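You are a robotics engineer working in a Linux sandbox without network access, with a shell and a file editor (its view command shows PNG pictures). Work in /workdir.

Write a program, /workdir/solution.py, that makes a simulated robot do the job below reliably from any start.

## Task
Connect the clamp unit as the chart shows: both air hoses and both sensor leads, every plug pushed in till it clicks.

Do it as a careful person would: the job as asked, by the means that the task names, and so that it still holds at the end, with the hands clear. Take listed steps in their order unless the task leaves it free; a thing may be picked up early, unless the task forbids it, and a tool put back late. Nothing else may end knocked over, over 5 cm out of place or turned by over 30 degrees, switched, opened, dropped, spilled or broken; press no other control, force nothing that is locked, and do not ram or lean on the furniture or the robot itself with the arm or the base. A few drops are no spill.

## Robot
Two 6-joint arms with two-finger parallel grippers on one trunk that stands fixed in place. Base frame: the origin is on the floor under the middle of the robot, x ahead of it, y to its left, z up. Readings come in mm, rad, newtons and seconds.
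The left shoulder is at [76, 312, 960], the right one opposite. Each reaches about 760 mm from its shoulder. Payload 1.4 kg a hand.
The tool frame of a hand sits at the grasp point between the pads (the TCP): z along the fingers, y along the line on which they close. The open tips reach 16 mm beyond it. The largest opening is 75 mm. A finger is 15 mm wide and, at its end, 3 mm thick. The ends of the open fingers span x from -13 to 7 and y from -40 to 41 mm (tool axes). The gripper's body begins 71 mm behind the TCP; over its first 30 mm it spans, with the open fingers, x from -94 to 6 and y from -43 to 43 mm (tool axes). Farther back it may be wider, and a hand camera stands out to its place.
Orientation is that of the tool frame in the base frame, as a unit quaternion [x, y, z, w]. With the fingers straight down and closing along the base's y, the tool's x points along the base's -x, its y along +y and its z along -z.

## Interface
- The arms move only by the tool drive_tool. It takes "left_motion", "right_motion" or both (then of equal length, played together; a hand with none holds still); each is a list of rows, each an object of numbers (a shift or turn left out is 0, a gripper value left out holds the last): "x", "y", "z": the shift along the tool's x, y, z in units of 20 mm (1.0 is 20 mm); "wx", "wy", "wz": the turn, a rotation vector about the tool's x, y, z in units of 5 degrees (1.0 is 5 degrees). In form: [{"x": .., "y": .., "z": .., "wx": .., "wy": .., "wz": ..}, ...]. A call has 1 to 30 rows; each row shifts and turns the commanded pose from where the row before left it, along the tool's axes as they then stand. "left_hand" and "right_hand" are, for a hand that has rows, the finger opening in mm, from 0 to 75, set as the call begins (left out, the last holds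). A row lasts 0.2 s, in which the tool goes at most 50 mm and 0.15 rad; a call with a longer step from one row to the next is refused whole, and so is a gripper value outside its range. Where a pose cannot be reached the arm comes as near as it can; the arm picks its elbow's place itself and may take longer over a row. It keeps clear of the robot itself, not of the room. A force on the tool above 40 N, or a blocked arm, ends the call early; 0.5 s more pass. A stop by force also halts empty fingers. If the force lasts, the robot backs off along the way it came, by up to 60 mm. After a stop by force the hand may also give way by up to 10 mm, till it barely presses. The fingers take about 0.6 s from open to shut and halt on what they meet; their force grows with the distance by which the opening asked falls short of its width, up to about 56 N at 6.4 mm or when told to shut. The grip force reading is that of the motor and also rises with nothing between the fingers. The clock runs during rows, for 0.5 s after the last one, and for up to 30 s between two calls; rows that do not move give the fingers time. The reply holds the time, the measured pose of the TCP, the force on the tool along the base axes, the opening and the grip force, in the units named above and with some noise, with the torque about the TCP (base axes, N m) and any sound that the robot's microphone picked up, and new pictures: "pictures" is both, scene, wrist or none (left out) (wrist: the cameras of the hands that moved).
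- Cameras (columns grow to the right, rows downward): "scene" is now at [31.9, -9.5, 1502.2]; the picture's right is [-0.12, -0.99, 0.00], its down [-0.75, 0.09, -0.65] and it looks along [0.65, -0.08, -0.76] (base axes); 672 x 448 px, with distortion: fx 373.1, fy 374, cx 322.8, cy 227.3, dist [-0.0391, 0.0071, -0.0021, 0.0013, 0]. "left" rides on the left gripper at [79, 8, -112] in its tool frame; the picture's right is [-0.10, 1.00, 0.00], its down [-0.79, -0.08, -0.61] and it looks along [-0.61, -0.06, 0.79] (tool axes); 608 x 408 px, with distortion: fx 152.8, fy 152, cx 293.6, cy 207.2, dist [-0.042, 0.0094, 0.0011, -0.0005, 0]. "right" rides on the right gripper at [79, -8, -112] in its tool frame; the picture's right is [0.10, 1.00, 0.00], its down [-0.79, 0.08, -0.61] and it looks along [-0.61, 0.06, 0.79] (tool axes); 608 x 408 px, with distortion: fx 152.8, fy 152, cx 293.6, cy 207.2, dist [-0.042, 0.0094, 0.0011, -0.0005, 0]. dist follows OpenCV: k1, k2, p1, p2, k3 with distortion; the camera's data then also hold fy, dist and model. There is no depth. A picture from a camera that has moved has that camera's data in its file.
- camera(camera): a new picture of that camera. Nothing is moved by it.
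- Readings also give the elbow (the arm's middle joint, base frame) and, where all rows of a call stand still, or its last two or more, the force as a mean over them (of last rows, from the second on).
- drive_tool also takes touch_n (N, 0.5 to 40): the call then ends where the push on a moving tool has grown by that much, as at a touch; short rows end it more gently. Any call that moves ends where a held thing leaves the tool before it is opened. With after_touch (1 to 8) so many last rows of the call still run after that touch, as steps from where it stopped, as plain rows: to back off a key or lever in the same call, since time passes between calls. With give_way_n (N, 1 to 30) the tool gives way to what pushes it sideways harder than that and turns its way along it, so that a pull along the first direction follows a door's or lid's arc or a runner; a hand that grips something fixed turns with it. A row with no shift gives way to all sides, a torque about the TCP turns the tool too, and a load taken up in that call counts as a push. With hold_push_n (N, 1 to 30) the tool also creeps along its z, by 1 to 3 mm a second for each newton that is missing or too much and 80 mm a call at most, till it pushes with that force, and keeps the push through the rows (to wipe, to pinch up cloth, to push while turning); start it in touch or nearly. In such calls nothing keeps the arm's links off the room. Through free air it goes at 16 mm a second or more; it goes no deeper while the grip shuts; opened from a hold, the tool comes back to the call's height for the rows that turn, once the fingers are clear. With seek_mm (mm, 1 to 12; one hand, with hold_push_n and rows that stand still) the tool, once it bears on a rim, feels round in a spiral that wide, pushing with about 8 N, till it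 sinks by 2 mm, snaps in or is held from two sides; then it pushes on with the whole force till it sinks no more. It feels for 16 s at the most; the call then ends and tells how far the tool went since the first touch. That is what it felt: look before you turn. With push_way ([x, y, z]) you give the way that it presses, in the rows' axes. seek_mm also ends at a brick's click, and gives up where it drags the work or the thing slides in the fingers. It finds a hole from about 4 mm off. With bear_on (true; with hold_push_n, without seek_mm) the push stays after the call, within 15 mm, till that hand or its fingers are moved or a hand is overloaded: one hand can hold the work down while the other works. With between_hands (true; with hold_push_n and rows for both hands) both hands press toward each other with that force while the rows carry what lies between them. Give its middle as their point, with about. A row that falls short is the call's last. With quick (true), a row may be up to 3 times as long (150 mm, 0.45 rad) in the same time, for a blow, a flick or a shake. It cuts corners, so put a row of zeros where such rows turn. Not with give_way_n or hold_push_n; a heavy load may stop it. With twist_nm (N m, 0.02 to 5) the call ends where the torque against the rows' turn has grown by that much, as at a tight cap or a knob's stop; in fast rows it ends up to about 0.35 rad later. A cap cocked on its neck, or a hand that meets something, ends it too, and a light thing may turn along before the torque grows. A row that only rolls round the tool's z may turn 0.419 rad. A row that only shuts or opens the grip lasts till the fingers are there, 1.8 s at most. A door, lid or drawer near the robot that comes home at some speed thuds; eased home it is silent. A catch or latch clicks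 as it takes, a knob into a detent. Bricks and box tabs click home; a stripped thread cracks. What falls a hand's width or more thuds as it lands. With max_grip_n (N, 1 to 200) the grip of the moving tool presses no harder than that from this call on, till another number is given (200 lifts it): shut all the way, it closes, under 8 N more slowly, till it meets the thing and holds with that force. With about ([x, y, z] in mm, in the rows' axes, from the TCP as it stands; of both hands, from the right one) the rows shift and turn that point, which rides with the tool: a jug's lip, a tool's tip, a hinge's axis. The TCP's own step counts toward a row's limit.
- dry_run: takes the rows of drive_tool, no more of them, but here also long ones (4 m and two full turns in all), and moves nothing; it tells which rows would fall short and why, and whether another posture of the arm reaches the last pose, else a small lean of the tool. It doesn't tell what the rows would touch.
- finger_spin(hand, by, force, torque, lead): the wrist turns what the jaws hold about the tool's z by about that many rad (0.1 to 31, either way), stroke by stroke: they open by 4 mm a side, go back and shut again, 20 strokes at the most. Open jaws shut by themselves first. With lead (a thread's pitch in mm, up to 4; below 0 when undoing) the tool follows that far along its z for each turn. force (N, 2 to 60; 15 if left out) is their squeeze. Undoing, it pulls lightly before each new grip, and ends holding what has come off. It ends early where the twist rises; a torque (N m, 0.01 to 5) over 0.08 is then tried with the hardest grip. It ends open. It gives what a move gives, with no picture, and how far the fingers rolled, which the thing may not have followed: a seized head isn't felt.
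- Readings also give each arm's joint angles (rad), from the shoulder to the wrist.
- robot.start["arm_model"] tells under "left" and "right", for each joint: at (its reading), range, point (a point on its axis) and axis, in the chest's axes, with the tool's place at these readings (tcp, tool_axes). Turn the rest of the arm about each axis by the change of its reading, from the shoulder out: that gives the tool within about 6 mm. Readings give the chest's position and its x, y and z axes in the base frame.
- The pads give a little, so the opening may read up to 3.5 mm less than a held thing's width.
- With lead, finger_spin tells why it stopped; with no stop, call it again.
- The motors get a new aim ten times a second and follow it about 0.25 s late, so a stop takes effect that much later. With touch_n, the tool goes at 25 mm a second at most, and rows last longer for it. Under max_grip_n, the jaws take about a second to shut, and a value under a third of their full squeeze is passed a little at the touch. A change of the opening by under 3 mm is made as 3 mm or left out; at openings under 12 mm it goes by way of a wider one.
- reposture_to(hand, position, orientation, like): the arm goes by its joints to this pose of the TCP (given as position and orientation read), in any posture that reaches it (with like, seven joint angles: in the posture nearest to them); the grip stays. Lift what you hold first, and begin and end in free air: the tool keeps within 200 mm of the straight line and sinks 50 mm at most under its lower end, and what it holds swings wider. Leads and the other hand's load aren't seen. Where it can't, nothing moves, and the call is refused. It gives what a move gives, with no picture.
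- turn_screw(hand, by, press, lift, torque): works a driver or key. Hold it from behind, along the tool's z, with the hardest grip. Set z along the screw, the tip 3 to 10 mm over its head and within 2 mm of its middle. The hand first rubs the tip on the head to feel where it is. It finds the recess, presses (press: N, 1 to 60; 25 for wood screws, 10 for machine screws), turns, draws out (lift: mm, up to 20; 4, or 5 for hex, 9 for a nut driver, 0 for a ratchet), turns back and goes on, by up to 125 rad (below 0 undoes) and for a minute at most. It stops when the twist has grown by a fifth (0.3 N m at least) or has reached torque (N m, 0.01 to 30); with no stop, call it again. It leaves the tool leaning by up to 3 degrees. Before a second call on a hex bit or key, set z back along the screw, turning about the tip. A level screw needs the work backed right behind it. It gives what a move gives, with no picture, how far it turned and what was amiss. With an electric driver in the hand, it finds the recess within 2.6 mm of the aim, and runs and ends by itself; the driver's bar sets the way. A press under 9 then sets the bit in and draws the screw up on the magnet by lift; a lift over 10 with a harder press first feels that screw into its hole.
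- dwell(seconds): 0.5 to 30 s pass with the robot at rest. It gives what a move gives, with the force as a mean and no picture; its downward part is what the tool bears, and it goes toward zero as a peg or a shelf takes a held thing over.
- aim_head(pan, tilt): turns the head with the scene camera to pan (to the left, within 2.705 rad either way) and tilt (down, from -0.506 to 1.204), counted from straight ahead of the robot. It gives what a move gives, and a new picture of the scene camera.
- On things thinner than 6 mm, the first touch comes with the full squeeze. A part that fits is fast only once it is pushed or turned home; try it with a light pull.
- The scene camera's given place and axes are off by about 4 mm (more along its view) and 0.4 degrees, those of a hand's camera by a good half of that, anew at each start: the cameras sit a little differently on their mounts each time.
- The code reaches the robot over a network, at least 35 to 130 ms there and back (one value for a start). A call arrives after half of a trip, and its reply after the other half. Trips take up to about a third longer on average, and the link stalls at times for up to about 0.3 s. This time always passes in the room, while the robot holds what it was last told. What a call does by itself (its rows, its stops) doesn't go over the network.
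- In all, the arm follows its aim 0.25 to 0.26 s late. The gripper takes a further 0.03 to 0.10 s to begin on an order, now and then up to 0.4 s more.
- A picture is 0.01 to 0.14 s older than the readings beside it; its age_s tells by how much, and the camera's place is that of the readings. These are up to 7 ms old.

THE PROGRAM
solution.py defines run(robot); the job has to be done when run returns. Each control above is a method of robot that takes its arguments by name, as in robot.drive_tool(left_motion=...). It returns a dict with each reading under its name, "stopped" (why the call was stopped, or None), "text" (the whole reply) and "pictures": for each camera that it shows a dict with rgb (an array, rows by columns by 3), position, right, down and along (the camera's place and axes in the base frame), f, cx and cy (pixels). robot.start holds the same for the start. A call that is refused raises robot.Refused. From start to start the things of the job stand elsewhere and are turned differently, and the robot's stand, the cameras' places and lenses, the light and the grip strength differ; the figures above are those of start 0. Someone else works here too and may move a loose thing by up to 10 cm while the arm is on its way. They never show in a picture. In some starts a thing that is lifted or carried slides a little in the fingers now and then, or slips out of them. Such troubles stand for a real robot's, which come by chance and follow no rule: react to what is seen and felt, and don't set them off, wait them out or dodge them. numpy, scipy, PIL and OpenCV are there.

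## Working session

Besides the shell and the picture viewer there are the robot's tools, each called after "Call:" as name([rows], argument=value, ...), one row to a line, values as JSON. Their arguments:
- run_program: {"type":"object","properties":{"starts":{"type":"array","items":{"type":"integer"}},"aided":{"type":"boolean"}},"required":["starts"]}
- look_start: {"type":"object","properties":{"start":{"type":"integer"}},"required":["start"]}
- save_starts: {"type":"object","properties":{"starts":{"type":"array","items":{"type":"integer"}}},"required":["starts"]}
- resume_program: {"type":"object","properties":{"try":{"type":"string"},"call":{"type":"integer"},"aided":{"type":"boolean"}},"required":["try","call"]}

Start 0 reads:
time_s: 0.0
left_position: [255.0, 469.5, 1014.1]
left_orientation: [-0.004, 1.0, 0.001, -0.001]
left_contact_force: [-0.5, 0.2, 0.5]
left_wrist_torque: [0.0, 0.04, -0.03]
left_width: 75.0
left_gripper_force: 0.1
left_joint angles: [-0.616, 0.087, 0.0, 1.599, 1.456, 1.574, -0.606]
left_elbow: [95.2, 324.9, 1223.0]
right_position: [253.2, -105.1, 1015.1]
right_orientation: [-0.004, 1.0, 0.002, 0.004]
right_contact_force: [-0.7, 0.2, -0.8]
right_wrist_torque: [-0.02, -0.01, 0.0]
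right_width: 75.0
right_gripper_force: 0.0
right_joint angles: [0.689, 0.136, 0.0, 1.539, 1.459, 1.573, 0.681]
right_elbow: [102.9, -265.0, 1221.9]
chest position: [-0.0, -0.1, 959.9]
chest axes: [[1.0, -0.0004, 0.0], [0.0004, 1.0, 0.0], [0.0, 0.0, 1.0]]
head pan, tilt: [-0.12, 0.859]
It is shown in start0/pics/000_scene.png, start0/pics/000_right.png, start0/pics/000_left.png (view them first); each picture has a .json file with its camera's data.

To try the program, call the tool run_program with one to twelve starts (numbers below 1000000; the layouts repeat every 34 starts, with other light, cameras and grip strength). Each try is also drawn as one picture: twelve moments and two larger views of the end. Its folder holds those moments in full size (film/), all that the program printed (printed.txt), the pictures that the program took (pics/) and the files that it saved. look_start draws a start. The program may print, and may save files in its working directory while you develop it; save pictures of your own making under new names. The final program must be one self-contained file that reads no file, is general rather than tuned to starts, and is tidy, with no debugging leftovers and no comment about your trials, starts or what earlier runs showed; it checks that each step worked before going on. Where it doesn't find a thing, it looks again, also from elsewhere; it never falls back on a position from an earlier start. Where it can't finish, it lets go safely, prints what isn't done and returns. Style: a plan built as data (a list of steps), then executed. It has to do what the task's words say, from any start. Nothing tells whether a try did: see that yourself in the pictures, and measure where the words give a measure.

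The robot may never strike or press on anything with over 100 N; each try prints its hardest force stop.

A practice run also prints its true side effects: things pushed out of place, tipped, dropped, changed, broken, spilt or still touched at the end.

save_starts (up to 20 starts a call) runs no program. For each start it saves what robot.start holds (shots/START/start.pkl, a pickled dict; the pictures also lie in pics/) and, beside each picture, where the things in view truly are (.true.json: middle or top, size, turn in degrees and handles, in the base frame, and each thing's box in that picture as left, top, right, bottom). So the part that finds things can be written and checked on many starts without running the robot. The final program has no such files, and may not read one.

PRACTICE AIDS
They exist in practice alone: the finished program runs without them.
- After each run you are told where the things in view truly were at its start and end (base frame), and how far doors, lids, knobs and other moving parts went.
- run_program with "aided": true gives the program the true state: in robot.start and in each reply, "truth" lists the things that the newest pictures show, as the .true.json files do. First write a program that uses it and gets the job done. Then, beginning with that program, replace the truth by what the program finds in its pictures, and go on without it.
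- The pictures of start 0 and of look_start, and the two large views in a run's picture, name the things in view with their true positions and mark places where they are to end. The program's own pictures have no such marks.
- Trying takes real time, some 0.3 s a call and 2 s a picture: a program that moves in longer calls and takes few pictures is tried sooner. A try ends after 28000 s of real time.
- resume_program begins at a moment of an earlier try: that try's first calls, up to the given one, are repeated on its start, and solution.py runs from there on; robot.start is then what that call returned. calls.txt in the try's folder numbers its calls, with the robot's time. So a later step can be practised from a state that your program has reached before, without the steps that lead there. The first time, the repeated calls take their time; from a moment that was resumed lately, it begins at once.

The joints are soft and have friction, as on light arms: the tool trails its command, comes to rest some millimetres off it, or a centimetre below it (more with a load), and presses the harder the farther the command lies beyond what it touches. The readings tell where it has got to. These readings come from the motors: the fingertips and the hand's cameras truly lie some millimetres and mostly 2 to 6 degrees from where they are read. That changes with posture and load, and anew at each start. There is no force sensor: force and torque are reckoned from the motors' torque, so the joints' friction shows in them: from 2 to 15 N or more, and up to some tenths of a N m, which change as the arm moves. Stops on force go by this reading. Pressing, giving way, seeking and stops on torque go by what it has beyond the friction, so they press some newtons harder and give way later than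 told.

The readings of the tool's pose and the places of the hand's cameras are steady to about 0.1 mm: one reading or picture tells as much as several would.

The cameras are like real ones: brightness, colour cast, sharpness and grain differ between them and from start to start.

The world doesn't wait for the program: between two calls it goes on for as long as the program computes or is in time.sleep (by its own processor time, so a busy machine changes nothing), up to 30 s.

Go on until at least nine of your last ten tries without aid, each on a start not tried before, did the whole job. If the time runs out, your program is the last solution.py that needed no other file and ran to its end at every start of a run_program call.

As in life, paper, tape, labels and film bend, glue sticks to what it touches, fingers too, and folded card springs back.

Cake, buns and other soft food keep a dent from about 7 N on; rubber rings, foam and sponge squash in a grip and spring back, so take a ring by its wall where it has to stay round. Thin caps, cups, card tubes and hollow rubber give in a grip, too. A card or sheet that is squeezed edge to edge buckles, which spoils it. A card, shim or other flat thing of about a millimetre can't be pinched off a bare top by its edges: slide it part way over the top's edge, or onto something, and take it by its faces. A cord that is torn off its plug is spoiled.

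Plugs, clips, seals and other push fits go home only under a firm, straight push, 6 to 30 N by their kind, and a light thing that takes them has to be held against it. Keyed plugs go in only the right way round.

```bash
cd /workdir; ls -laR . | head -50; cat start0/pics/*.json; nproc; free -g; python3 -c "import sys; print(sys.version)"; pip list 2>/dev/null
```

```text
.:
total 16
drwxr-xr-x  4 agent agent 4096 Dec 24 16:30 .
drwxr-xr-x 22 root  root  4096 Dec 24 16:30 ..
drwxr-xr-x  2 agent agent 4096 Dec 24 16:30 pics
drwxr-xr-x  3 agent agent 4096 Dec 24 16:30 start0

./pics:
total 8
drwxr-xr-x 2 agent agent 4096 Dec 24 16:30 .
drwxr-xr-x 4 agent agent 4096 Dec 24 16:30 ..

./start0:
total 12
drwxr-xr-x 3 agent agent 4096 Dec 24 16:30 .
drwxr-xr-x 4 agent agent 4096 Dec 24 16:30 ..
drwxr-xr-x 2 agent agent 4096 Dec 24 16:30 pics

./start0/pics:
total 1124
drwxr-xr-x 2 agent agent   4096 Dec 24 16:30 .
drwxr-xr-x 3 agent agent   4096 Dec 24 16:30 ..
-rw-r--r-- 1 agent agent    275 Jan  1  1970 000_left.json
-rw-r--r-- 1 agent agent 317732 Jan  1  1970 000_left.png
-rw-r--r-- 1 agent agent    275 Jan  1  1970 000_right.json
-rw-r--r-- 1 agent agent 331795 Jan  1  1970 000_right.png
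-rw-r--r-- 1 agent agent    274 Jan  1  1970 000_scene.json
-rw-r--r-- 1 agent agent 474443 Jan  1  1970 000_scene.png
{"position": [175.6, 476.7, 1126.2], "right": [0.0871, 0.9962, 0.0023], "down": [0.7896, -0.0705, 0.6096], "along": [0.6075, -0.0513, -0.7927], "f": 152.8, "cx": 293.6, "cy": 207.2, "fy": 152.0, "dist": [-0.042, 0.0094, 0.0011, -0.0005, 0], "model": "radial", "age_s": 0.018}{"position": [172.4, -113.4, 1127.2], "right": [-0.1068, 0.9943, 0.0031], "down": [0.7826, 0.0822, 0.6171], "along": [0.6133, 0.0684, -0.7869], "f": 152.8, "cx": 293.6, "cy": 207.2, "fy": 152.0, "dist": [-0.042, 0.0094, 0.0011, -0.0005, 0], "model": "radial", "age_s": 0.045}{"position": [31.9, -9.5, 1502.2], "right": [-0.1213, -0.9926, 0.0], "down": [-0.7518, 0.0919, -0.6529], "along": [0.6481, -0.0792, -0.7574], "f": 373.1, "cx": 322.8, "cy": 227.3, "fy": 374.0, "dist": [-0.0391, 0.0071, -0.0021, 0.0013, 0], "model": "radial", "age_s": 0.044}2
               total        used        free      shared  buff/cache   available
Mem:               3           0           3           0           0           3
Swap:              0           0           0
3.13.15 (main, Aug  5 2026, 12:25:43) [GCC 15.3.0]
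```

View /workdir/start0/pics/000_scene.png

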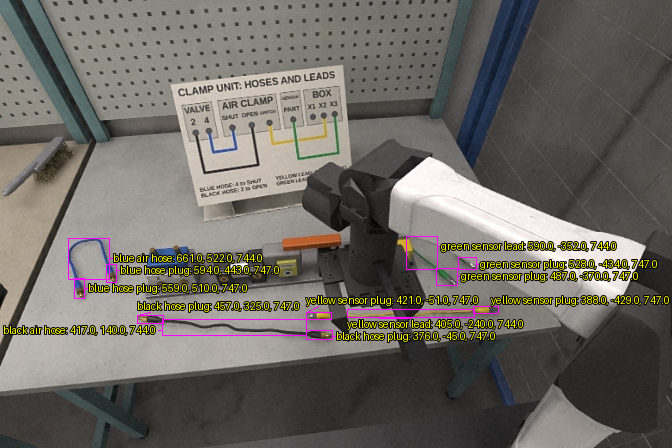

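View /workdir/start0/pics/000_right.png

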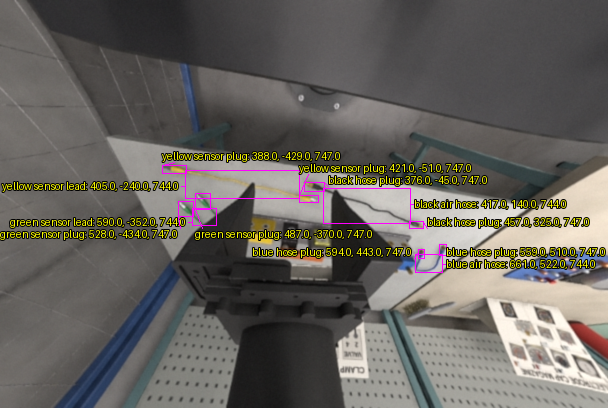

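View /workdir/start0/pics/000_left.png

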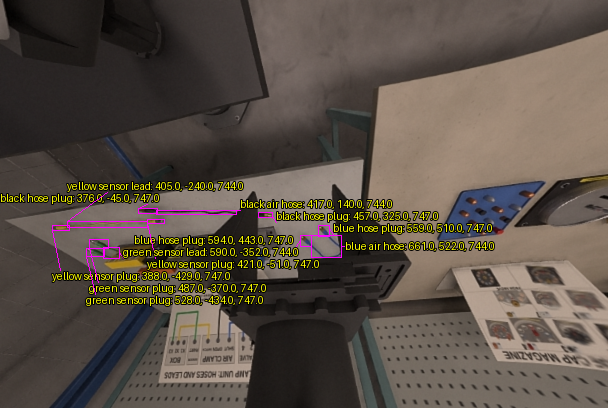

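Call:
save_starts(starts=[0,1,2,3,4,5,6,7,8,9,10,11,12,13,14,15,16,17,18,19])

```text
shots/0: start.pkl, pics/000_scene.true.json, pics/000_right.true.json, pics/000_left.true.json
shots/1: start.pkl, pics/000_scene.true.json, pics/000_right.true.json, pics/000_left.true.json
shots/2: start.pkl, pics/000_scene.true.json, pics/000_right.true.json, pics/000_left.true.json
shots/3: start.pkl, pics/000_scene.true.json, pics/000_right.true.json, pics/000_left.true.json
shots/4: start.pkl, pics/000_scene.true.json, pics/000_right.true.json, pics/000_left.true.json
shots/5: start.pkl, pics/000_scene.true.json, pics/000_right.true.json, pics/000_left.true.json
shots/6: start.pkl, pics/000_scene.true.json, pics/000_right.true.json, pics/000_left.true.json
shots/7: start.pkl, pics/000_scene.true.json, pics/000_right.true.json, pics/000_left.true.json
shots/8: start.pkl, pics/000_scene.true.json, pics/000_right.true.json, pics/000_left.true.json
shots/9: start.pkl, pics/000_scene.true.json, pics/000_right.true.json, pics/000_left.true.json
shots/10: start.pkl, pics/000_scene.true.json, pics/000_right.true.json, pics/000_left.true.json
shots/11: start.pkl, pics/000_scene.true.json, pics/000_right.true.json, pics/000_left.true.json
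shots/12: start.pkl, pics/000_scene.true.json, pics/000_right.true.json, pics/000_left.true.json
shots/13: start.pkl, pics/000_scene.true.json, pics/000_right.true.json, pics/000_left.true.json
shots/14: start.pkl, pics/000_scene.true.json, pics/000_right.true.json, pics/000_left.true.json
shots/15: start.pkl, pics/000_scene.true.json, pics/000_right.true.json, pics/000_left.true.json
shots/16: start.pkl, pics/000_scene.true.json, pics/000_right.true.json, pics/000_left.true.json
shots/17: start.pkl, pics/000_scene.true.json, pics/000_right.true.json, pics/000_left.true.json
shots/18: start.pkl, pics/000_scene.true.json, pics/000_right.true.json, pics/000_left.true.json
shots/19: start.pkl, pics/000_scene.true.json, pics/000_right.true.json, pics/000_left.true.json
```

Call:
look_start(start=1)

```text
time_s: 0.0
left_position: [270.5, 39.2, 1015.6]
left_orientation: [0.005, 1.0, -0.005, 0.0]
left_contact_force: [-0.5, -0.2, -0.2]
left_wrist_torque: [0.03, 0.0, -0.04]
left_width: 74.9
left_gripper_force: 0.1
left_joint angles: [0.796, 0.37, 0.0, 1.243, 1.522, 1.564, 0.785]
left_elbow: [141.1, 216.8, 1205.9]
right_position: [286.6, -171.8, 1015.0]
right_orientation: [-0.004, 1.0, 0.004, 0.001]
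right_contact_force: [-0.9, -0.5, -0.6]
right_wrist_torque: [-0.01, -0.03, -0.01]
right_width: 74.9
right_gripper_force: 0.0
right_joint angles: [0.44, 0.106, 0.0, 1.574, 1.454, 1.566, 0.431]
right_elbow: [102.9, -280.1, 1223.1]
chest position: [0.1, 0.0, 960.0]
chest axes: [[1.0, -0.0004, 0.0], [0.0004, 1.0, 0.0], [0.0, 0.0, 1.0]]
head pan, tilt: [-0.108, 1.045]
pictures: runs/002_start1/pics/000_scene.png, runs/002_start1/pics/000_right.png, runs/002_start1/pics/000_left.png
```

Call:
save_starts(starts=[20,21,22,23,24,25,26,27,28,29,30,31,32,33,34,35])

```text
shots/20: start.pkl, pics/000_scene.true.json, pics/000_right.true.json, pics/000_left.true.json
shots/21: start.pkl, pics/000_scene.true.json, pics/000_right.true.json, pics/000_left.true.json
shots/22: start.pkl, pics/000_scene.true.json, pics/000_right.true.json, pics/000_left.true.json
shots/23: start.pkl, pics/000_scene.true.json, pics/000_right.true.json, pics/000_left.true.json
shots/24: start.pkl, pics/000_scene.true.json, pics/000_right.true.json, pics/000_left.true.json
shots/25: start.pkl, pics/000_scene.true.json, pics/000_right.true.json, pics/000_left.true.json
shots/26: start.pkl, pics/000_scene.true.json, pics/000_right.true.json, pics/000_left.true.json
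shots/27: start.pkl, pics/000_scene.true.json, pics/000_right.true.json, pics/000_left.true.json
shots/28: start.pkl, pics/000_scene.true.json, pics/000_right.true.json, pics/000_left.true.json
shots/29: start.pkl, pics/000_scene.true.json, pics/000_right.true.json, pics/000_left.true.json
shots/30: start.pkl, pics/000_scene.true.json, pics/000_right.true.json, pics/000_left.true.json
shots/31: start.pkl, pics/000_scene.true.json, pics/000_right.true.json, pics/000_left.true.json
shots/32: start.pkl, pics/000_scene.true.json, pics/000_right.true.json, pics/000_left.true.json
shots/33: start.pkl, pics/000_scene.true.json, pics/000_right.true.json, pics/000_left.true.json
shots/34: start.pkl, pics/000_scene.true.json, pics/000_right.true.json, pics/000_left.true.json
shots/35: start.pkl, pics/000_scene.true.json, pics/000_right.true.json, pics/000_left.true.json
```

```bash
cd /workdir; ls shots/0 shots/0/pics; cat shots/0/pics/000_scene.true.json; python3 -c "
import pickle
s=pickle.load(open('shots/0/start.pkl','rb'))
for k,v in s.items():
    if k=='pictures':
        for c,p in v.items(): print(c,{a:(b if a!='rgb' else b.shape) for a,b in p.items()})
    else: print(k,':',v)
"; python3 -c "import cv2, scipy, numpy, PIL; print(cv2.__version__, scipy.__version__, numpy.__version__, PIL.__version__)"; python3 -c "import matplotlib"; which gcc g++
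```

```text
shots/0:
pics
start.pkl

shots/0/pics:
000_left.json
000_left.png
000_left.true.json
000_right.json
000_right.png
000_right.true.json
000_scene.json
000_scene.png
000_scene.true.json
{"time_s": 0.0, "things": [{"name": "blue air hose", "centre": [661.0, 522.0, 744.0], "corners": [[618.0, 455.0, 747.0], [711.0, 509.0, 743.0], [687.0, 570.0, 743.0], [582.0, 523.0, 747.0]], "top_z": 747.0, "box": [68, 238, 109, 279]}, {"name": "blue hose plug", "centre": [559.0, 510.0, 747.0], "size": [15.0, 15.0, 57.0], "yaw": -62.0, "tilt": 90, "foot_top_z": [737.0, 757.0], "box": [74, 278, 84, 298]}, {"name": "blue hose plug", "centre": [594.0, 443.0, 747.0], "size": [15.0, 15.0, 57.0], "yaw": -62.0, "tilt": 90, "foot_top_z": [737.0, 757.0], "box": [106, 264, 116, 282]}, {"name": "black air hose", "centre": [417.0, 140.0, 744.0], "corners": [[382.0, -19.0, 747.0], [451.0, 299.0, 747.0], [451.0, 299.0, 747.0], [382.0, -19.0, 747.0]], "top_z": 747.0, "box": [162, 319, 306, 335]}, {"name": "black hose plug", "centre": [457.0, 325.0, 747.0], "size": [15.0, 15.0, 57.0], "yaw": -12.0, "tilt": 90, "foot_top_z": [737.0, 757.0], "box": [137, 315, 163, 323]}, {"name": "black hose plug", "centre": [376.0, -45.0, 747.0], "size": [15.0, 15.0, 57.0], "yaw": -12.0, "tilt": 90, "foot_top_z": [737.0, 757.0], "box": [306, 330, 332, 339]}, {"name": "yellow sensor lead", "centre": [405.0, -240.0, 744.0], "corners": [[390.0, -402.0, 747.0], [419.0, -78.0, 747.0], [419.0, -78.0, 747.0], [390.0, -402.0, 747.0]], "top_z": 747.0, "box": [347, 309, 474, 317]}, {"name": "yellow sensor plug", "centre": [421.0, -51.0, 747.0], "size": [15.0, 15.0, 57.0], "yaw": -5.0, "tilt": 90, "foot_top_z": [737.0, 757.0], "box": [306, 312, 331, 319]}, {"name": "yellow sensor plug", "centre": [388.0, -429.0, 747.0], "size":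 [15.0, 15.0, 57.0], "yaw": -5.0, "tilt": 90, "foot_top_z": [737.0, 757.0], "box": [473, 306, 498, 313]}, {"name": "green sensor lead", "centre": [590.0, -352.0, 744.0], "corners": [[550.0, -420.0, 747.0], [644.0, -345.0, 742.0], [622.0, -310.0, 742.0], [510.0, -356.0, 747.0]], "top_z": 747.0, "box": [406, 236, 437, 269]}, {"name": "green sensor plug", "centre": [487.0, -370.0, 747.0], "size": [15.0, 15.0, 57.0], "yaw": -58.0, "tilt": 90, "foot_top_z": [737.0, 757.0], "box": [436, 268, 457, 285]}, {"name": "green sensor plug", "centre": [528.0, -434.0, 747.0], "size": [15.0, 15.0, 57.0], "yaw": -58.0, "tilt": 90, "foot_top_z": [737.0, 757.0], "box": [458, 257, 476, 269]}]}stopped : None
text : time_s: 0.0
left_position: [255.0, 469.5, 1014.1]
left_orientation: [-0.004, 1.0, 0.001, -0.001]
left_contact_force: [-0.5, 0.2, 0.5]
left_wrist_torque: [0.0, 0.04, -0.03]
left_width: 75.0
left_gripper_force: 0.1
left_joint angles: [-0.616, 0.087, 0.0, 1.599, 1.456, 1.574, -0.606]
left_elbow: [95.2, 324.9, 1223.0]
right_position: [253.2, -105.1, 1015.1]
right_orientation: [-0.004, 1.0, 0.002, 0.004]
right_contact_force: [-0.7, 0.2, -0.8]
right_wrist_torque: [-0.02, -0.01, 0.0]
right_width: 75.0
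right_gripper_force: 0.0
right_joint angles: [0.689, 0.136, 0.0, 1.539, 1.459, 1.573, 0.681]
right_elbow: [102.9, -265.0, 1221.9]
chest position: [-0.0, -0.1, 959.9]
chest axes: [[1.0, -0.0004, 0.0], [0.0004, 1.0, 0.0], [0.0, 0.0, 1.0]]
head pan, tilt: [-0.12, 0.859]
time_s : 0.0
left_position : [255.0, 469.5, 1014.1]
left_orientation : [-0.004, 1.0, 0.001, -0.001]
left_contact_force : [-0.5, 0.2, 0.5]
left_wrist_torque : [0.0, 0.04, -0.03]
left_width : 75.0
left_gripper_force : 0.1
left_joint angles : [-0.616, 0.087, 0.0, 1.599, 1.456, 1.574, -0.606]
left_elbow : [95.2, 324.9, 1223.0]
right_position : [253.2, -105.1, 1015.1]
right_orientation : [-0.004, 1.0, 0.002, 0.004]
right_contact_force : [-0.7, 0.2, -0.8]
right_wrist_torque : [-0.02, -0.01, 0.0]
right_width : 75.0
right_gripper_force : 0.0
right_joint angles : [0.689, 0.136, 0.0, 1.539, 1.459, 1.573, 0.681]
right_elbow : [102.9, -265.0, 1221.9]
chest position : [-0.0, -0.1, 959.9]
chest axes : [[1.0, -0.0004, 0.0], [0.0004, 1.0, 0.0], [0.0, 0.0, 1.0]]
head pan, tilt : [-0.12, 0.859]
scene {'position': array([  31.9,   -9.5, 1502.2]), 'right': array([-0.1213, -0.9926,  0.    ]), 'down': array([-0.7518,  0.0919, -0.6529]), 'along': array([ 0.6481, -0.0792, -0.7574]), 'f': 373.1, 'cx': 322.8, 'cy': 227.3, 'fy': 374.0, 'dist': array([-0.0391,  0.0071, -0.0021,  0.0013,  0.    ]), 'model': 'radial', 'age_s': 0.044, 'rgb': (448, 672, 3)}
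right {'position': array([ 172.4, -113.4, 1127.2]), 'right': array([-0.1068,  0.9943,  0.0031]), 'down': array([0.7826, 0.0822, 0.6171]), 'along': array([ 0.6133,  0.0684, -0.7869]), 'f': 152.8, 'cx': 293.6, 'cy': 207.2, 'fy': 152.0, 'dist': array([-0.042 ,  0.0094,  0.0011, -0.0005,  0.    ]), 'model': 'radial', 'age_s': 0.045, 'rgb': (408, 608, 3)}
left {'position': array([ 175.6,  476.7, 1126.2]), 'right': array([0.0871, 0.9962, 0.0023]), 'down': array([ 0.7896, -0.0705,  0.6096]), 'along': array([ 0.6075, -0.0513, -0.7927]), 'f': 152.8, 'cx': 293.6, 'cy': 207.2, 'fy': 152.0, 'dist': array([-0.042 ,  0.0094,  0.0011, -0.0005,  0.    ]), 'model': 'radial', 'age_s': 0.018, 'rgb': (408, 608, 3)}
arm_model : {'left': {'at': [-0.61628, 0.08692, 0.0, 1.59959, 1.45595, 1.57394, -0.6065], 'range': [[-2.58309, 3.01942], [-1.53589, 2.05949], [0.0, 0.0], [0.03491, 3.05433], [-1.53589, 1.53589], [0.03491, 3.10669], [-2.05949, 2.05949]], 'point': [[60.0, 300.0, -40.9], [76.3, 311.5, 0.0], [76.3, 311.5, 0.0], [95.0, 324.8, 263.0], [299.3, 469.5, 294.3], [331.4, 492.3, 220.3], [299.1, 469.5, 185.0]], 'axis': [[0.0, 0.0, -1.0], [-0.578, 0.816, 0.0], [0.0, 0.0, 0.0], [-0.578, 0.816, 0.0], [-0.578, 0.816, 0.0], [0.816, 0.578, -0.0008], [0.0025, -0.0021, 1.0]], 'slides': [False, False, False, False, False, False, False], 'tcp': [254.8, 469.4, 54.1], 'tool_axes': [[-1.0, -0.0098, 0.0025], [-0.0098, 1.0, 0.0021], [-0.0025, 0.0021, -1.0]]}, 'right': {'at': [0.68906, 0.13561, 0.0, 1.54008, 1.45857, 1.57237, 0.68068], 'range': [[-2.58309, 3.01942], [-1.53589, 2.05949], [0.0, 0.0], [0.03491, 3.05433], [-1.53589, 1.53589], [0.03491, 3.10669], [-2.05949, 2.05949]], 'point': [[60.0, -300.0, -40.9], [75.4, -287.3, 0.0], [75.4, -287.3, 0.0], [103.0, -264.6, 261.6], [295.9, -105.6, 295.6], [326.8,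 -80.2, 221.9], [296.5, -105.2, 186.3]], 'axis': [[0.0, 0.0, 1.0], [-0.6358, 0.7718, 0.0], [0.0, 0.0, 0.0], [-0.6358, 0.7718, 0.0], [-0.6358, 0.7718, 0.0], [-0.7718, -0.6358, -0.0072], [0.0065, 0.0034, -1.0]], 'slides': [False, False, False, False, False, False, False], 'tcp': [253.4, -105.1, 55.0], 'tool_axes': [[-0.9999, -0.0085, -0.0065], [-0.0085, 1.0, 0.0033], [0.0065, 0.0034, -1.0]]}}
4.12.0 1.16.1 2.3.5 12.3.0Traceback (most recent call last):
  File "<string>", line 1, in <module>
    import matplotlib
ModuleNotFoundError: No module named 'matplotlib'
which: no gcc in (/usr/local/sbin:/usr/local/bin:/usr/sbin:/usr/bin:/sbin:/bin)
which: no g++ in (/usr/local/sbin:/usr/local/bin:/usr/sbin:/usr/bin:/sbin:/bin)
```

View /workdir/runs/002_start1/pics/000_scene.png

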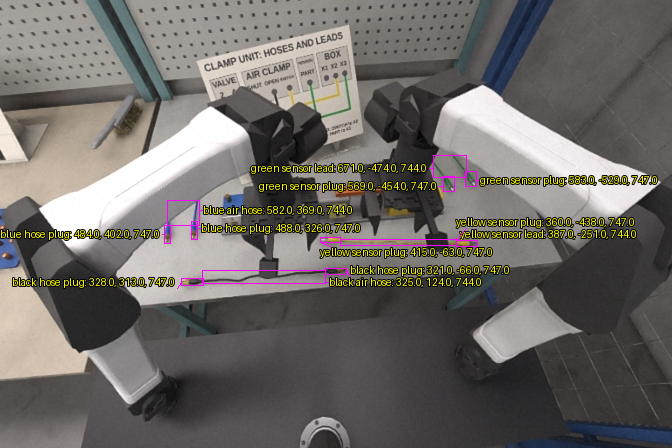

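```bash
cd /workdir; mkdir -p tmp dev; cat > dev/sheet.py <<'E'
import sys, cv2, numpy as np
def sheet(files, out, cols=3, scale=1.0, labels=None, crop=None):
    ims=[]
    for i,f in enumerate(files):
        im=cv2.imread(f) if isinstance(f,str) else f
        if crop: im=im[crop[1]:crop[3],crop[0]:crop[2]]
        if scale!=1: im=cv2.resize(im,None,fx=scale,fy=scale,interpolation=cv2.INTER_AREA if scale<1 else cv2.INTER_CUBIC)
        im=im.copy()
        cv2.putText(im,str(labels[i]) if labels else (f[-30:] if isinstance(f,str) else str(i)),(4,16),0,0.5,(0,255,255),1)
        ims.append(im)
    h=max(i.shape[0] for i in ims); w=max(i.shape[1] for i in ims)
    rows=(len(ims)+cols-1)//cols
    S=np.zeros((rows*h,cols*w,3),np.uint8)
    for i,im in enumerate(ims):
        S[(i//cols)*h:(i//cols)*h+im.shape[0],(i%cols)*w:(i%cols)*w+im.shape[1]]=im
    cv2.imwrite(out,S)
if __name__=='__main__':
    sheet(sys.argv[4:],sys.argv[1],int(sys.argv[2]),float(sys.argv[3]))
E
python3 dev/sheet.py tmp/a.png 3 1 $(for i in 2 3 4 5 6 7 8 9 10; do echo shots/$i/pics/000_scene.png; done)
python3 - <<'E'
import json,pickle
for s in range(36):
    d=pickle.load(open(f'shots/{s}/start.pkl','rb'))
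    th={}
    for c in ('scene','left','right'):
        for t in json.load(open(f'shots/{s}/pics/000_{c}.true.json'))['things']:
            th[(t['name'],tuple(t['centre']))]=t
    print(s, d['head pan, tilt'], d['left_position'], d['right_position'])
    print('    ',[(k[0].split()[0][:3],int(k[1][0]),int(k[1][1]),int(k[1][2]),int(t['yaw'])) for k,t in sorted(th.items()) if 'plug' in k[0]], [k[0] for k in th if not any(w in k[0] for w in ('plug','hose','lead'))])
E
```

```text
0 [-0.12, 0.859] [255.0, 469.5, 1014.1] [253.2, -105.1, 1015.1]
     [('bla', 376, -45, 747, -12), ('bla', 457, 325, 747, -12), ('blu', 559, 510, 747, -62), ('blu', 594, 443, 747, -62), ('gre', 487, -370, 747, -58), ('gre', 528, -434, 747, -58), ('yel', 388, -429, 747, -5), ('yel', 421, -51, 747, -5)] []
1 [-0.108, 1.045] [270.5, 39.2, 1015.6] [286.6, -171.8, 1015.0]
     [('bla', 321, -66, 747, -1), ('bla', 328, 313, 747, -1), ('blu', 484, 402, 747, -87), ('blu', 488, 326, 747, -87), ('gre', 569, -454, 747, -79), ('gre', 583, -529, 747, -79), ('yel', 360, -438, 747, -8), ('yel', 415, -63, 747, -8)] []
2 [-0.089, 1.044] [268.0, 60.9, 1015.0] [290.8, -164.5, 1014.9]
     [('bla', 329, 265, 747, 6), ('bla', 372, -112, 747, 6), ('blu', 547, 318, 747, -104), ('blu', 565, 392, 747, -104), ('gre', 499, -561, 747, -100), ('gre', 512, -486, 747, -100), ('yel', 325, 7, 747, 9), ('yel', 382, -368, 747, 9)] []
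3 [0.073, 0.935] [293.4, 160.5, 1014.9] [266.5, -452.2, 1012.3]
     [('bla', 356, 406, 747, 10), ('bla', 420, 33, 747, 10), ('blu', 448, 428, 747, -110), ('blu', 474, 500, 747, -110), ('gre', 461, -455, 747, -96), ('gre', 469, -379, 747, -96), ('yel', 391, -425, 747, 0), ('yel', 391, -46, 747, 0)] []
4 [-0.194, 1.11] [267.7, 445.9, 1012.6] [303.5, -141.3, 1015.2]
     [('bla', 401, 384, 747, 1), ('bla', 409, 5, 747, 1), ('blu', 477, 428, 747, -60), ('blu', 515, 362, 747, -60), ('gre', 548, -430, 747, -79), ('gre', 563, -504, 747, -79), ('yel', 357, -489, 747, -4), ('yel', 381, -111, 747, -4)] []
5 [-0.033, 1.035] [282.2, 423.8, 1014.1] [288.2, -171.1, 1015.1]
     [('bla', 327, 2, 747, -5), ('bla', 362, 379, 747, -5), ('blu', 452, 401, 747, -55), ('blu', 495, 339, 747, -55), ('gre', 530, -448, 747, -84), ('gre', 538, -524, 747, -84), ('yel', 314, -495, 747, -1), ('yel', 322, -116, 747, -1)] []
6 [-0.145, 0.96] [309.1, 299.1, 1014.3] [304.1, -251.5, 1014.9]
     [('bla', 456, 327, 747, 3), ('bla', 473, -52, 747, 3), ('blu', 521, 350, 747, -77), ('blu', 538, 276, 747, -77), ('gre', 527, -502, 747, -78), ('gre', 542, -576, 747, -78), ('yel', 406, -559, 747, 0), ('yel', 407, -180, 747, 0)] []
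7 [0.101, 1.059] [289.5, 167.4, 1015.1] [301.7, -143.7, 1015.5]
     [('bla', 330, 86, 747, -1), ('bla', 335, 465, 747, -1), ('blu', 464, 468, 747, -82), ('blu', 475, 392, 747, -82), ('gre', 451, -433, 747, -128), ('gre', 498, -373, 747, -128), ('yel', 322, -393, 747, -9), ('yel', 381, -18, 747, -9)] []
8 [-0.194, 1.051] [270.4, 50.6, 1015.1] [339.0, -266.0, 1015.0]
     [('bla', 337, 336, 747, 6), ('bla', 374, -42, 747, 6), ('blu', 458, 345, 747, -86), ('blu', 464, 269, 747, -86), ('gre', 469, -547, 747, -71), ('gre', 493, -619, 747, -72), ('yel', 328, -563, 747, 0), ('yel', 328, -184, 747, 0)] ['connection chart']
9 [-0.072, 1.007] [262.5, 75.1, 1015.6] [296.9, -153.7, 1015.2]
     [('bla', 370, -4, 747, -4), ('bla', 394, 374, 747, -4), ('blu', 458, 390, 747, -75), ('blu', 477, 317, 747, -75), ('gre', 511, -463, 747, -72), ('gre', 533, -535, 747, -72), ('yel', 364, -489, 747, -2), ('yel', 380, -110, 747, -2)] []
10 [-0.07, 0.984] [259.3, 92.1, 1015.1] [265.1, -452.0, 1014.9]
     [('bla', 405, 343, 747, 9), ('bla', 462, -31, 747, 9), ('blu', 591, 471, 747, -77), ('blu', 608, 397, 747, -77), ('gre', 490, -360, 747, -87), ('gre', 494, -436, 747, -87), ('yel', 382, -15, 747, 4), ('yel', 406, -394, 747, 4)] []
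11 [0.237, 1.07] [295.2, 160.6, 1015.0] [258.7, -93.2, 1015.1]
     [('bla', 381, 480, 747, 5), ('bla', 416, 103, 747, 5), ('blu', 512, 537, 747, -87), ('blu', 516, 461, 747, -87), ('gre', 560, -324, 747, -72), ('gre', 583, -397, 747, -72), ('yel', 319, -257, 747, -2), ('yel', 333, 121, 747, -2)] []
12 [-0.145, 1.023] [268.0, 61.3, 1015.1] [325.3, -224.4, 1015.1]
     [('bla', 367, 362, 747, 10), ('bla', 436, -11, 747, 10), ('blu', 582, 363, 747, -88), ('blu', 585, 287, 747, -88), ('gre', 595, -480, 747, -55), ('gre', 639, -542, 747, -55), ('yel', 414, -552, 747, -5), ('yel', 451, -175, 747, -5)] []
13 [-0.106, 0.768] [269.6, 448.9, 1014.0] [295.4, -156.3, 1015.2]
     [('bla', 446, 457, 747, 3), ('bla', 468, 79, 747, 3), ('blu', 504, 389, 747, -126), ('blu', 549, 450, 747, -126), ('gre', 536, -497, 747, -99), ('gre', 548, -422, 747, -99), ('yel', 414, -507, 747, -2), ('yel', 429, -128, 747, -2)] []
14 [0.005, 0.974] [252.3, 466.3, 1011.9] [255.2, -100.1, 1014.9]
     [('bla', 404, 369, 747, 6), ('bla', 442, -8, 747, 6), ('blu', 504, 421, 747, -118), ('blu', 546, 482, 747, -115), ('gre', 473, -332, 747, -68), ('gre', 501, -403, 747, -69), ('yel', 376, -315, 747, 0), ('yel', 378, 64, 747, 0)] []
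15 [0.042, 1.045] [294.7, 156.8, 1015.4] [253.1, -101.8, 1015.6]
     [('bla', 312, -18, 747, -4), ('bla', 339, 360, 747, -4), ('blu', 449, 437, 747, -123), ('blu', 491, 501, 747, -123), ('gre', 489, -357, 747, -74), ('gre', 510, -430, 747, -74), ('yel', 328, -309, 747, -2), ('yel', 339, 69, 747, -2)] []
16 [-0.265, 1.049] [308.6, 302.5, 1014.6] [331.9, -275.4, 1015.0]
     [('bla', 314, 232, 747, 12), ('bla', 394, -138, 747, 12), ('blu', 425, 230, 747, -113), ('blu', 455, 299, 747, -113), ('gre', 379, -574, 747, -113), ('gre', 409, -504, 747, -113), ('yel', 314, -472, 747, -3), ('yel', 332, -94, 747, -3)] []
17 [0.028, 0.991] [299.4, 147.4, 1015.1] [254.0, -103.5, 1015.0]
     [('bla', 369, 80, 747, -8), ('bla', 424, 455, 747, -8), ('blu', 489, 387, 747, -92), ('blu', 492, 463, 747, -92), ('gre', 541, -350, 747, -79), ('gre', 556, -424, 747, -79), ('yel', 389, -35, 747, 1), ('yel', 398, -414, 747, 1)] []
18 [0.049, 1.03] [289.8, 166.3, 1015.3] [264.3, -75.7, 1015.0]
     [('bla', 386, 512, 747, 6), ('bla', 424, 135, 747, 6), ('blu', 445, 394, 747, -105), ('blu', 472, 465, 747, -104), ('gre', 490, -373, 747, -87), ('gre', 494, -449, 747, -87), ('yel', 327, 1, 747, 2), ('yel', 340, -377, 747, 2)] []
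19 [-0.168, 1.026] [264.9, 73.7, 1015.1] [280.6, -181.4, 1015.1]
     [('bla', 415, -25, 747, -2), ('bla', 428, 354, 747, -2), ('blu', 496, 326, 747, -97), ('blu', 505, 402, 747, -97), ('gre', 438, -436, 747, -84), ('gre', 446, -511, 747, -84), ('yel', 382, -520, 747, -3), ('yel', 401, -142, 747, -3)] []
20 [-0.187, 1.038] [260.2, 87.3, 1015.0] [292.7, -161.2, 1015.2]
     [('bla', 341, 317, 747, 5), ('bla', 373, -61, 747, 5), ('blu', 441, 350, 747, -65), ('blu', 472, 281, 747, -65), ('gre', 511, -561, 747, -118), ('gre', 547, -494, 747, -118), ('yel', 319, -434, 747, -15), ('yel', 418, -68, 747, -15)] []
21 [-0.131, 1.054] [263.8, 76.0, 1015.1] [324.8, -225.2, 1015.3]
     [('bla', 312, 340, 747, 7), ('bla', 360, -36, 747, 7), ('blu', 437, 322, 747, -98), ('blu', 448, 397, 747, -98), ('gre', 436, -503, 747, -101), ('gre', 450, -428, 747, -101), ('yel', 327, -538, 747, -3), ('yel', 345, -159, 747, -3)] []
22 [-0.127, 1.04] [263.4, 78.0, 1014.9] [284.2, -178.1, 1014.9]
     [('bla', 322, -79, 747, -1), ('bla', 330, 300, 747, -1), ('blu', 434, 301, 747, -100), ('blu', 448, 375, 747, -100), ('gre', 424, -495, 747, -54), ('gre', 469, -556, 747, -54), ('yel', 322, -411, 747, -15), ('yel', 418, -44, 747, -15)] ['connection chart']
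23 [-0.23, 1.063] [270.3, 50.2, 1015.0] [301.9, -255.7, 1015.1]
     [('bla', 319, 326, 747, 15), ('bla', 415, -41, 747, 15), ('blu', 427, 354, 747, -87), ('blu', 431, 278, 747, -87), ('gre', 451, -600, 747, -96), ('gre', 459, -525, 747, -96), ('yel', 377, -579, 747, -7), ('yel', 421, -203, 747, -7)] ['connection chart']
24 [-0.096, 1.0] [260.6, 80.9, 1015.6] [287.4, -169.9, 1015.3]
     [('bla', 458, 284, 747, 1), ('bla', 466, -95, 747, 1), ('blu', 581, 396, 747, -79), ('blu', 596, 321, 747, -79), ('gre', 509, -511, 747, -108), ('gre', 532, -439, 747, -107), ('yel', 359, -31, 747, 2), ('yel', 370, -410, 747, 2)] []
25 [-0.126, 0.846] [304.0, 137.7, 1015.2] [249.2, -470.6, 1012.6]
     [('bla', 478, 42, 747, -4), ('bla', 505, 420, 747, -4), ('blu', 562, 368, 747, -100), ('blu', 575, 442, 747, -100), ('gre', 493, -488, 747, -95), ('gre', 499, -412, 747, -95), ('yel', 363, -58, 747, 10), ('yel', 429, -431, 747, 10)] []
26 [-0.15, 0.988] [272.3, 37.8, 1015.2] [321.9, -229.4, 1015.1]
     [('bla', 419, -99, 747, -3), ('bla', 441, 279, 747, -3), ('blu', 506, 302, 747, -82), ('blu', 517, 227, 747, -82), ('gre', 532, -590, 747, -94), ('gre', 537, -514, 747, -94), ('yel', 365, -184, 747, 9), ('yel', 422, -559, 747, 9)] ['connection chart']
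27 [-0.169, 1.044] [272.7, 30.8, 1014.2] [294.7, -263.5, 1014.9]
     [('bla', 347, 303, 747, 10), ('bla', 410, -70, 747, 10), ('blu', 442, 243, 747, -90), ('blu', 442, 319, 747, -89), ('gre', 414, -502, 747, -58), ('gre', 455, -566, 747, -58), ('yel', 379, -590, 747, -2), ('yel', 394, -212, 747, -2)] ['connection chart']
28 [-0.056, 0.969] [280.3, 427.5, 1013.7] [298.7, -154.5, 1015.7]
     [('bla', 424, 364, 747, 5), ('bla', 461, -13, 747, 5), ('blu', 546, 287, 747, -116), ('blu', 580, 355, 747, -116), ('gre', 581, -461, 747, -69), ('gre', 609, -532, 747, -69), ('yel', 393, -526, 747, -11), ('yel', 465, -154, 747, -11)] []
29 [-0.073, 0.981] [266.2, 446.8, 1012.7] [294.9, -157.4, 1015.1]
     [('bla', 429, 385, 747, 1), ('bla', 435, 6, 747, 1), ('blu', 486, 396, 747, -88), ('blu', 489, 320, 747, -88), ('gre', 589, -434, 747, -61), ('gre', 626, -500, 747, -61), ('yel', 366, -418, 747, -2), ('yel', 381, -39, 747, -2)] []
30 [0.016, 1.044] [289.6, 170.7, 1014.8] [259.1, -85.4, 1015.1]
     [('bla', 334, 358, 747, 1), ('bla', 342, -21, 747, 1), ('blu', 534, 433, 747, -99), ('blu', 546, 508, 747, -99), ('gre', 335, -311, 747, -89), ('gre', 336, -387, 747, -90), ('yel', 392, -419, 748, -4), ('yel', 395, -41, 747, -1)] []
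31 [-0.073, 1.044] [264.1, 69.2, 1015.4] [297.8, -151.3, 1015.2]
     [('bla', 399, 288, 747, 3), ('bla', 420, -90, 747, 3), ('blu', 463, 279, 747, -95), ('blu', 470, 355, 747, -95), ('gre', 454, -547, 747, -117), ('gre', 488, -479, 747, -117), ('yel', 317, -98, 747, 10), ('yel', 381, -471, 747, 10)] ['connection chart']
32 [0.094, 1.028] [284.0, 177.7, 1014.8] [258.3, -92.7, 1015.3]
     [('bla', 368, 169, 747, -21), ('bla', 469, 533, 749, -3), ('blu', 406, 378, 748, -58), ('blu', 412, 596, 747, -128), ('gre', 495, -324, 747, -71), ('gre', 520, -396, 747, -71), ('yel', 362, -356, 747, -1), ('yel', 365, 23, 747, -1)] ['connection chart']
33 [0.065, 1.119] [238.5, 487.1, 1013.1] [276.8, -431.2, 1012.0]
     [('bla', 395, 24, 747, -9), ('bla', 452, 399, 747, -9), ('blu', 564, 493, 747, -113), ('blu', 594, 563, 747, -113), ('gre', 577, -402, 747, -102), ('gre', 593, -328, 747, -102), ('yel', 427, -409, 747, -4), ('yel', 456, -31, 747, -4)] []
34 [-0.133, 1.014] [251.8, 105.1, 1015.4] [303.9, -139.1, 1015.2]
     [('bla', 376, -45, 747, -12), ('bla', 457, 325, 747, -12), ('blu', 559, 510, 747, -62), ('blu', 594, 443, 747, -62), ('gre', 487, -370, 747, -58), ('gre', 528, -434, 747, -58), ('yel', 388, -429, 747, -5), ('yel', 421, -51, 747, -5)] []
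35 [-0.12, 1.044] [260.5, 87.9, 1015.0] [289.3, -169.9, 1015.0]
     [('bla', 321, -66, 747, -1), ('bla', 328, 313, 747, -1), ('blu', 484, 402, 747, -87), ('blu', 488, 326, 747, -87), ('gre', 569, -454, 747, -79), ('gre', 583, -529, 747, -79), ('yel', 360, -438, 747, -8), ('yel', 415, -63, 747, -8)] []
```

View /workdir/tmp/a.png

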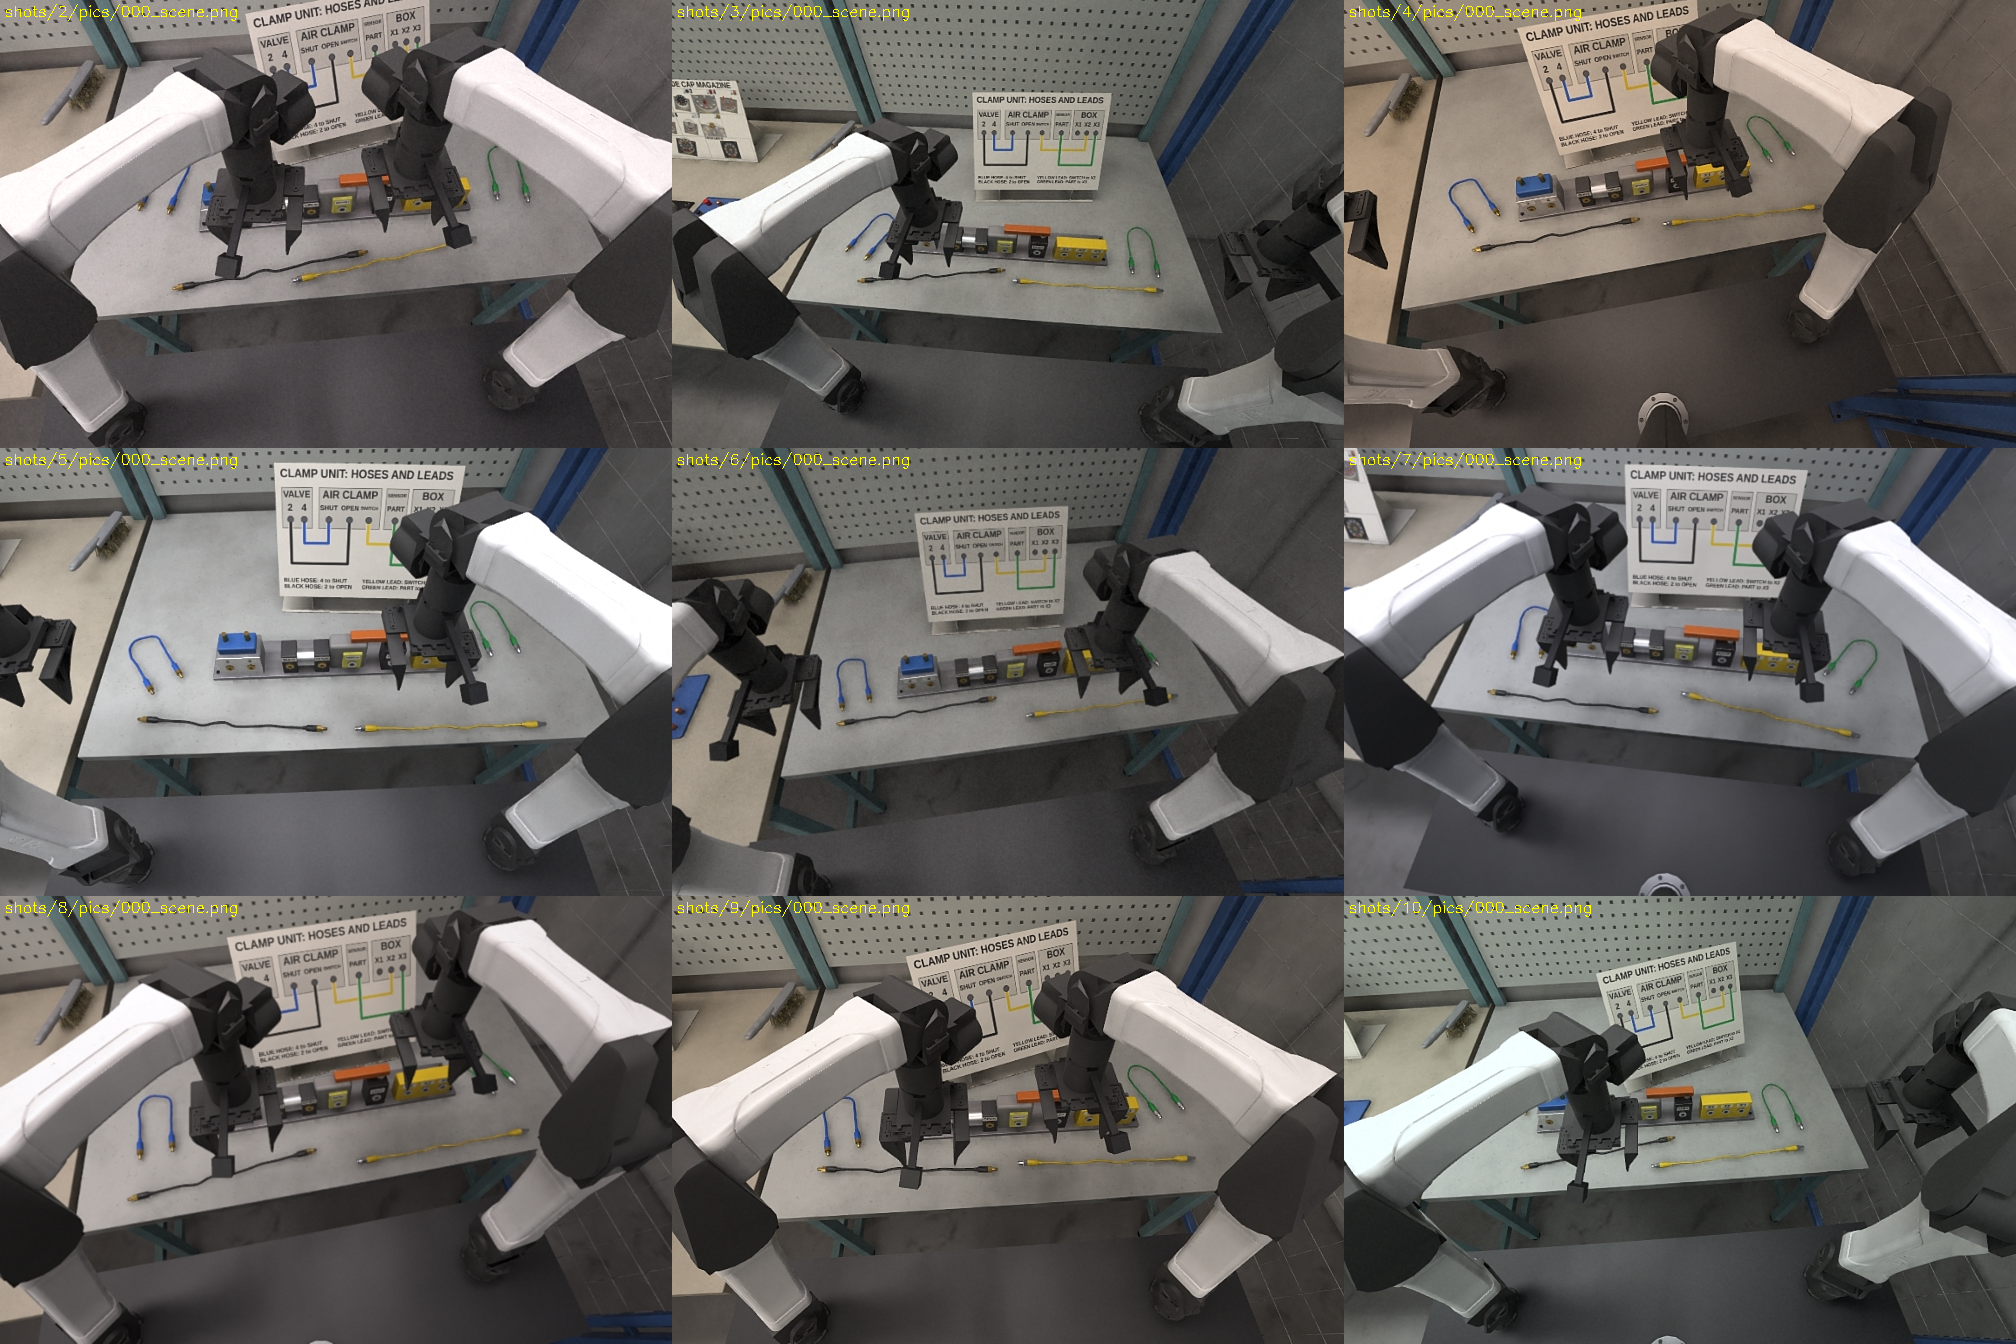

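```bash
cd /workdir; python3 dev/sheet.py tmp/a.png 3 1 $(for i in 11 12 13 14 15 16 17 18 19 20 21 22; do echo shots/$i/pics/000_scene.png; done); python3 dev/sheet.py tmp/b.png 3 1 $(for i in 23 24 25 26 27 28 29 30 31 32 33 34; do echo shots/$i/pics/000_scene.png; done)
python3 -c "
import cv2
a=cv2.imread('shots/5/pics/000_scene.png')[160:300,110:560]
b=cv2.imread('shots/3/pics/000_scene.png')[190:330,110:560]
import numpy as np
cv2.imwrite('tmp/c.png',cv2.resize(np.vstack([a,b]),None,fx=4,fy=4,interpolation=cv2.INTER_CUBIC))"; grep -l chart shots/*/pics/*.true.json; python3 -c "
import json
for t in json.load(open('/workdir/shots/8/pics/000_scene.true.json'))['things']: print(t)"
```

```text
shots/22/pics/000_left.true.json
shots/22/pics/000_right.true.json
shots/22/pics/000_scene.true.json
shots/23/pics/000_left.true.json
shots/23/pics/000_right.true.json
shots/23/pics/000_scene.true.json
shots/26/pics/000_left.true.json
shots/26/pics/000_right.true.json
shots/26/pics/000_scene.true.json
shots/27/pics/000_left.true.json
shots/27/pics/000_right.true.json
shots/27/pics/000_scene.true.json
shots/31/pics/000_left.true.json
shots/31/pics/000_right.true.json
shots/31/pics/000_scene.true.json
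shots/32/pics/000_left.true.json
shots/32/pics/000_right.true.json
shots/32/pics/000_scene.true.json
shots/8/pics/000_left.true.json
shots/8/pics/000_right.true.json
shots/8/pics/000_scene.true.json
{'name': 'blue air hose', 'centre': [557.0, 314.0, 744.0], 'corners': [[491.0, 271.0, 747.0], [598.0, 283.0, 743.0], [600.0, 348.0, 743.0], [485.0, 347.0, 747.0]], 'top_z': 747.0, 'box': [138, 198, 173, 242]}
{'name': 'blue hose plug', 'centre': [458.0, 345.0, 747.0], 'size': [15.0, 15.0, 57.0], 'yaw': -86.0, 'tilt': 90, 'foot_top_z': [737.0, 757.0], 'box': [136, 242, 144, 264]}
{'name': 'blue hose plug', 'centre': [464.0, 269.0, 747.0], 'size': [15.0, 15.0, 57.0], 'yaw': -86.0, 'tilt': 90, 'foot_top_z': [737.0, 757.0], 'box': [168, 234, 175, 256]}
{'name': 'black air hose', 'centre': [355.0, 147.0, 744.0], 'corners': [[372.0, -15.0, 747.0], [372.0, -15.0, 747.0], [339.0, 309.0, 747.0], [339.0, 309.0, 747.0]], 'top_z': 747.0, 'box': [153, 258, 293, 299]}
{'name': 'black hose plug', 'centre': [337.0, 336.0, 747.0], 'size': [15.0, 15.0, 57.0], 'yaw': 6.0, 'tilt': 90, 'foot_top_z': [737.0, 757.0], 'box': [127, 294, 154, 306]}
{'name': 'black hose plug', 'centre': [374.0, -42.0, 747.0], 'size': [15.0, 15.0, 57.0], 'yaw': 6.0, 'tilt': 90, 'foot_top_z': [737.0, 757.0], 'box': [293, 252, 317, 262]}
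{'name': 'yellow sensor lead', 'centre': [328.0, -374.0, 744.0], 'corners': [[328.0, -537.0, 747.0], [328.0, -537.0, 747.0], [328.0, -211.0, 747.0], [328.0, -211.0, 747.0]], 'top_z': 747.0, 'box': [381, 238, 508, 262]}
{'name': 'yellow sensor plug', 'centre': [328.0, -184.0, 747.0], 'size': [15.0, 15.0, 57.0], 'yaw': 0.0, 'tilt': 90, 'foot_top_z': [737.0, 757.0], 'box': [356, 259, 381, 268]}
{'name': 'yellow sensor plug', 'centre': [328.0, -563.0, 747.0], 'size': [15.0, 15.0, 57.0], 'yaw': 0.0, 'tilt': 90, 'foot_top_z': [737.0, 757.0], 'box': [506, 232, 529, 240]}
{'name': 'green sensor lead', 'centre': [572.0, -552.0, 744.0], 'corners': [[518.0, -610.0, 747.0], [626.0, -556.0, 742.0], [612.0, -517.0, 742.0], [494.0, -538.0, 747.0]], 'top_z': 747.0, 'box': [468, 156, 501, 181]}
{'name': 'green sensor plug', 'centre': [469.0, -547.0, 747.0], 'size': [15.0, 15.0, 57.0], 'yaw': -71.0, 'tilt': 90, 'foot_top_z': [737.0, 757.0]}
{'name': 'green sensor plug', 'centre': [493.0, -619.0, 747.0], 'size': [15.0, 15.0, 57.0], 'yaw': -72.0, 'tilt': 90, 'foot_top_z': [737.0, 757.0], 'box': [500, 172, 517, 189]}
{'name': 'connection chart', 'centre': [695.0, -164.0, 903.0], 'size': [420.0, 193.0, 325.0], 'yaw': -87.0, 'tilt': 0, 'foot_top_z': [740.0, 1065.0], 'box': [226, 15, 417, 188]}
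```

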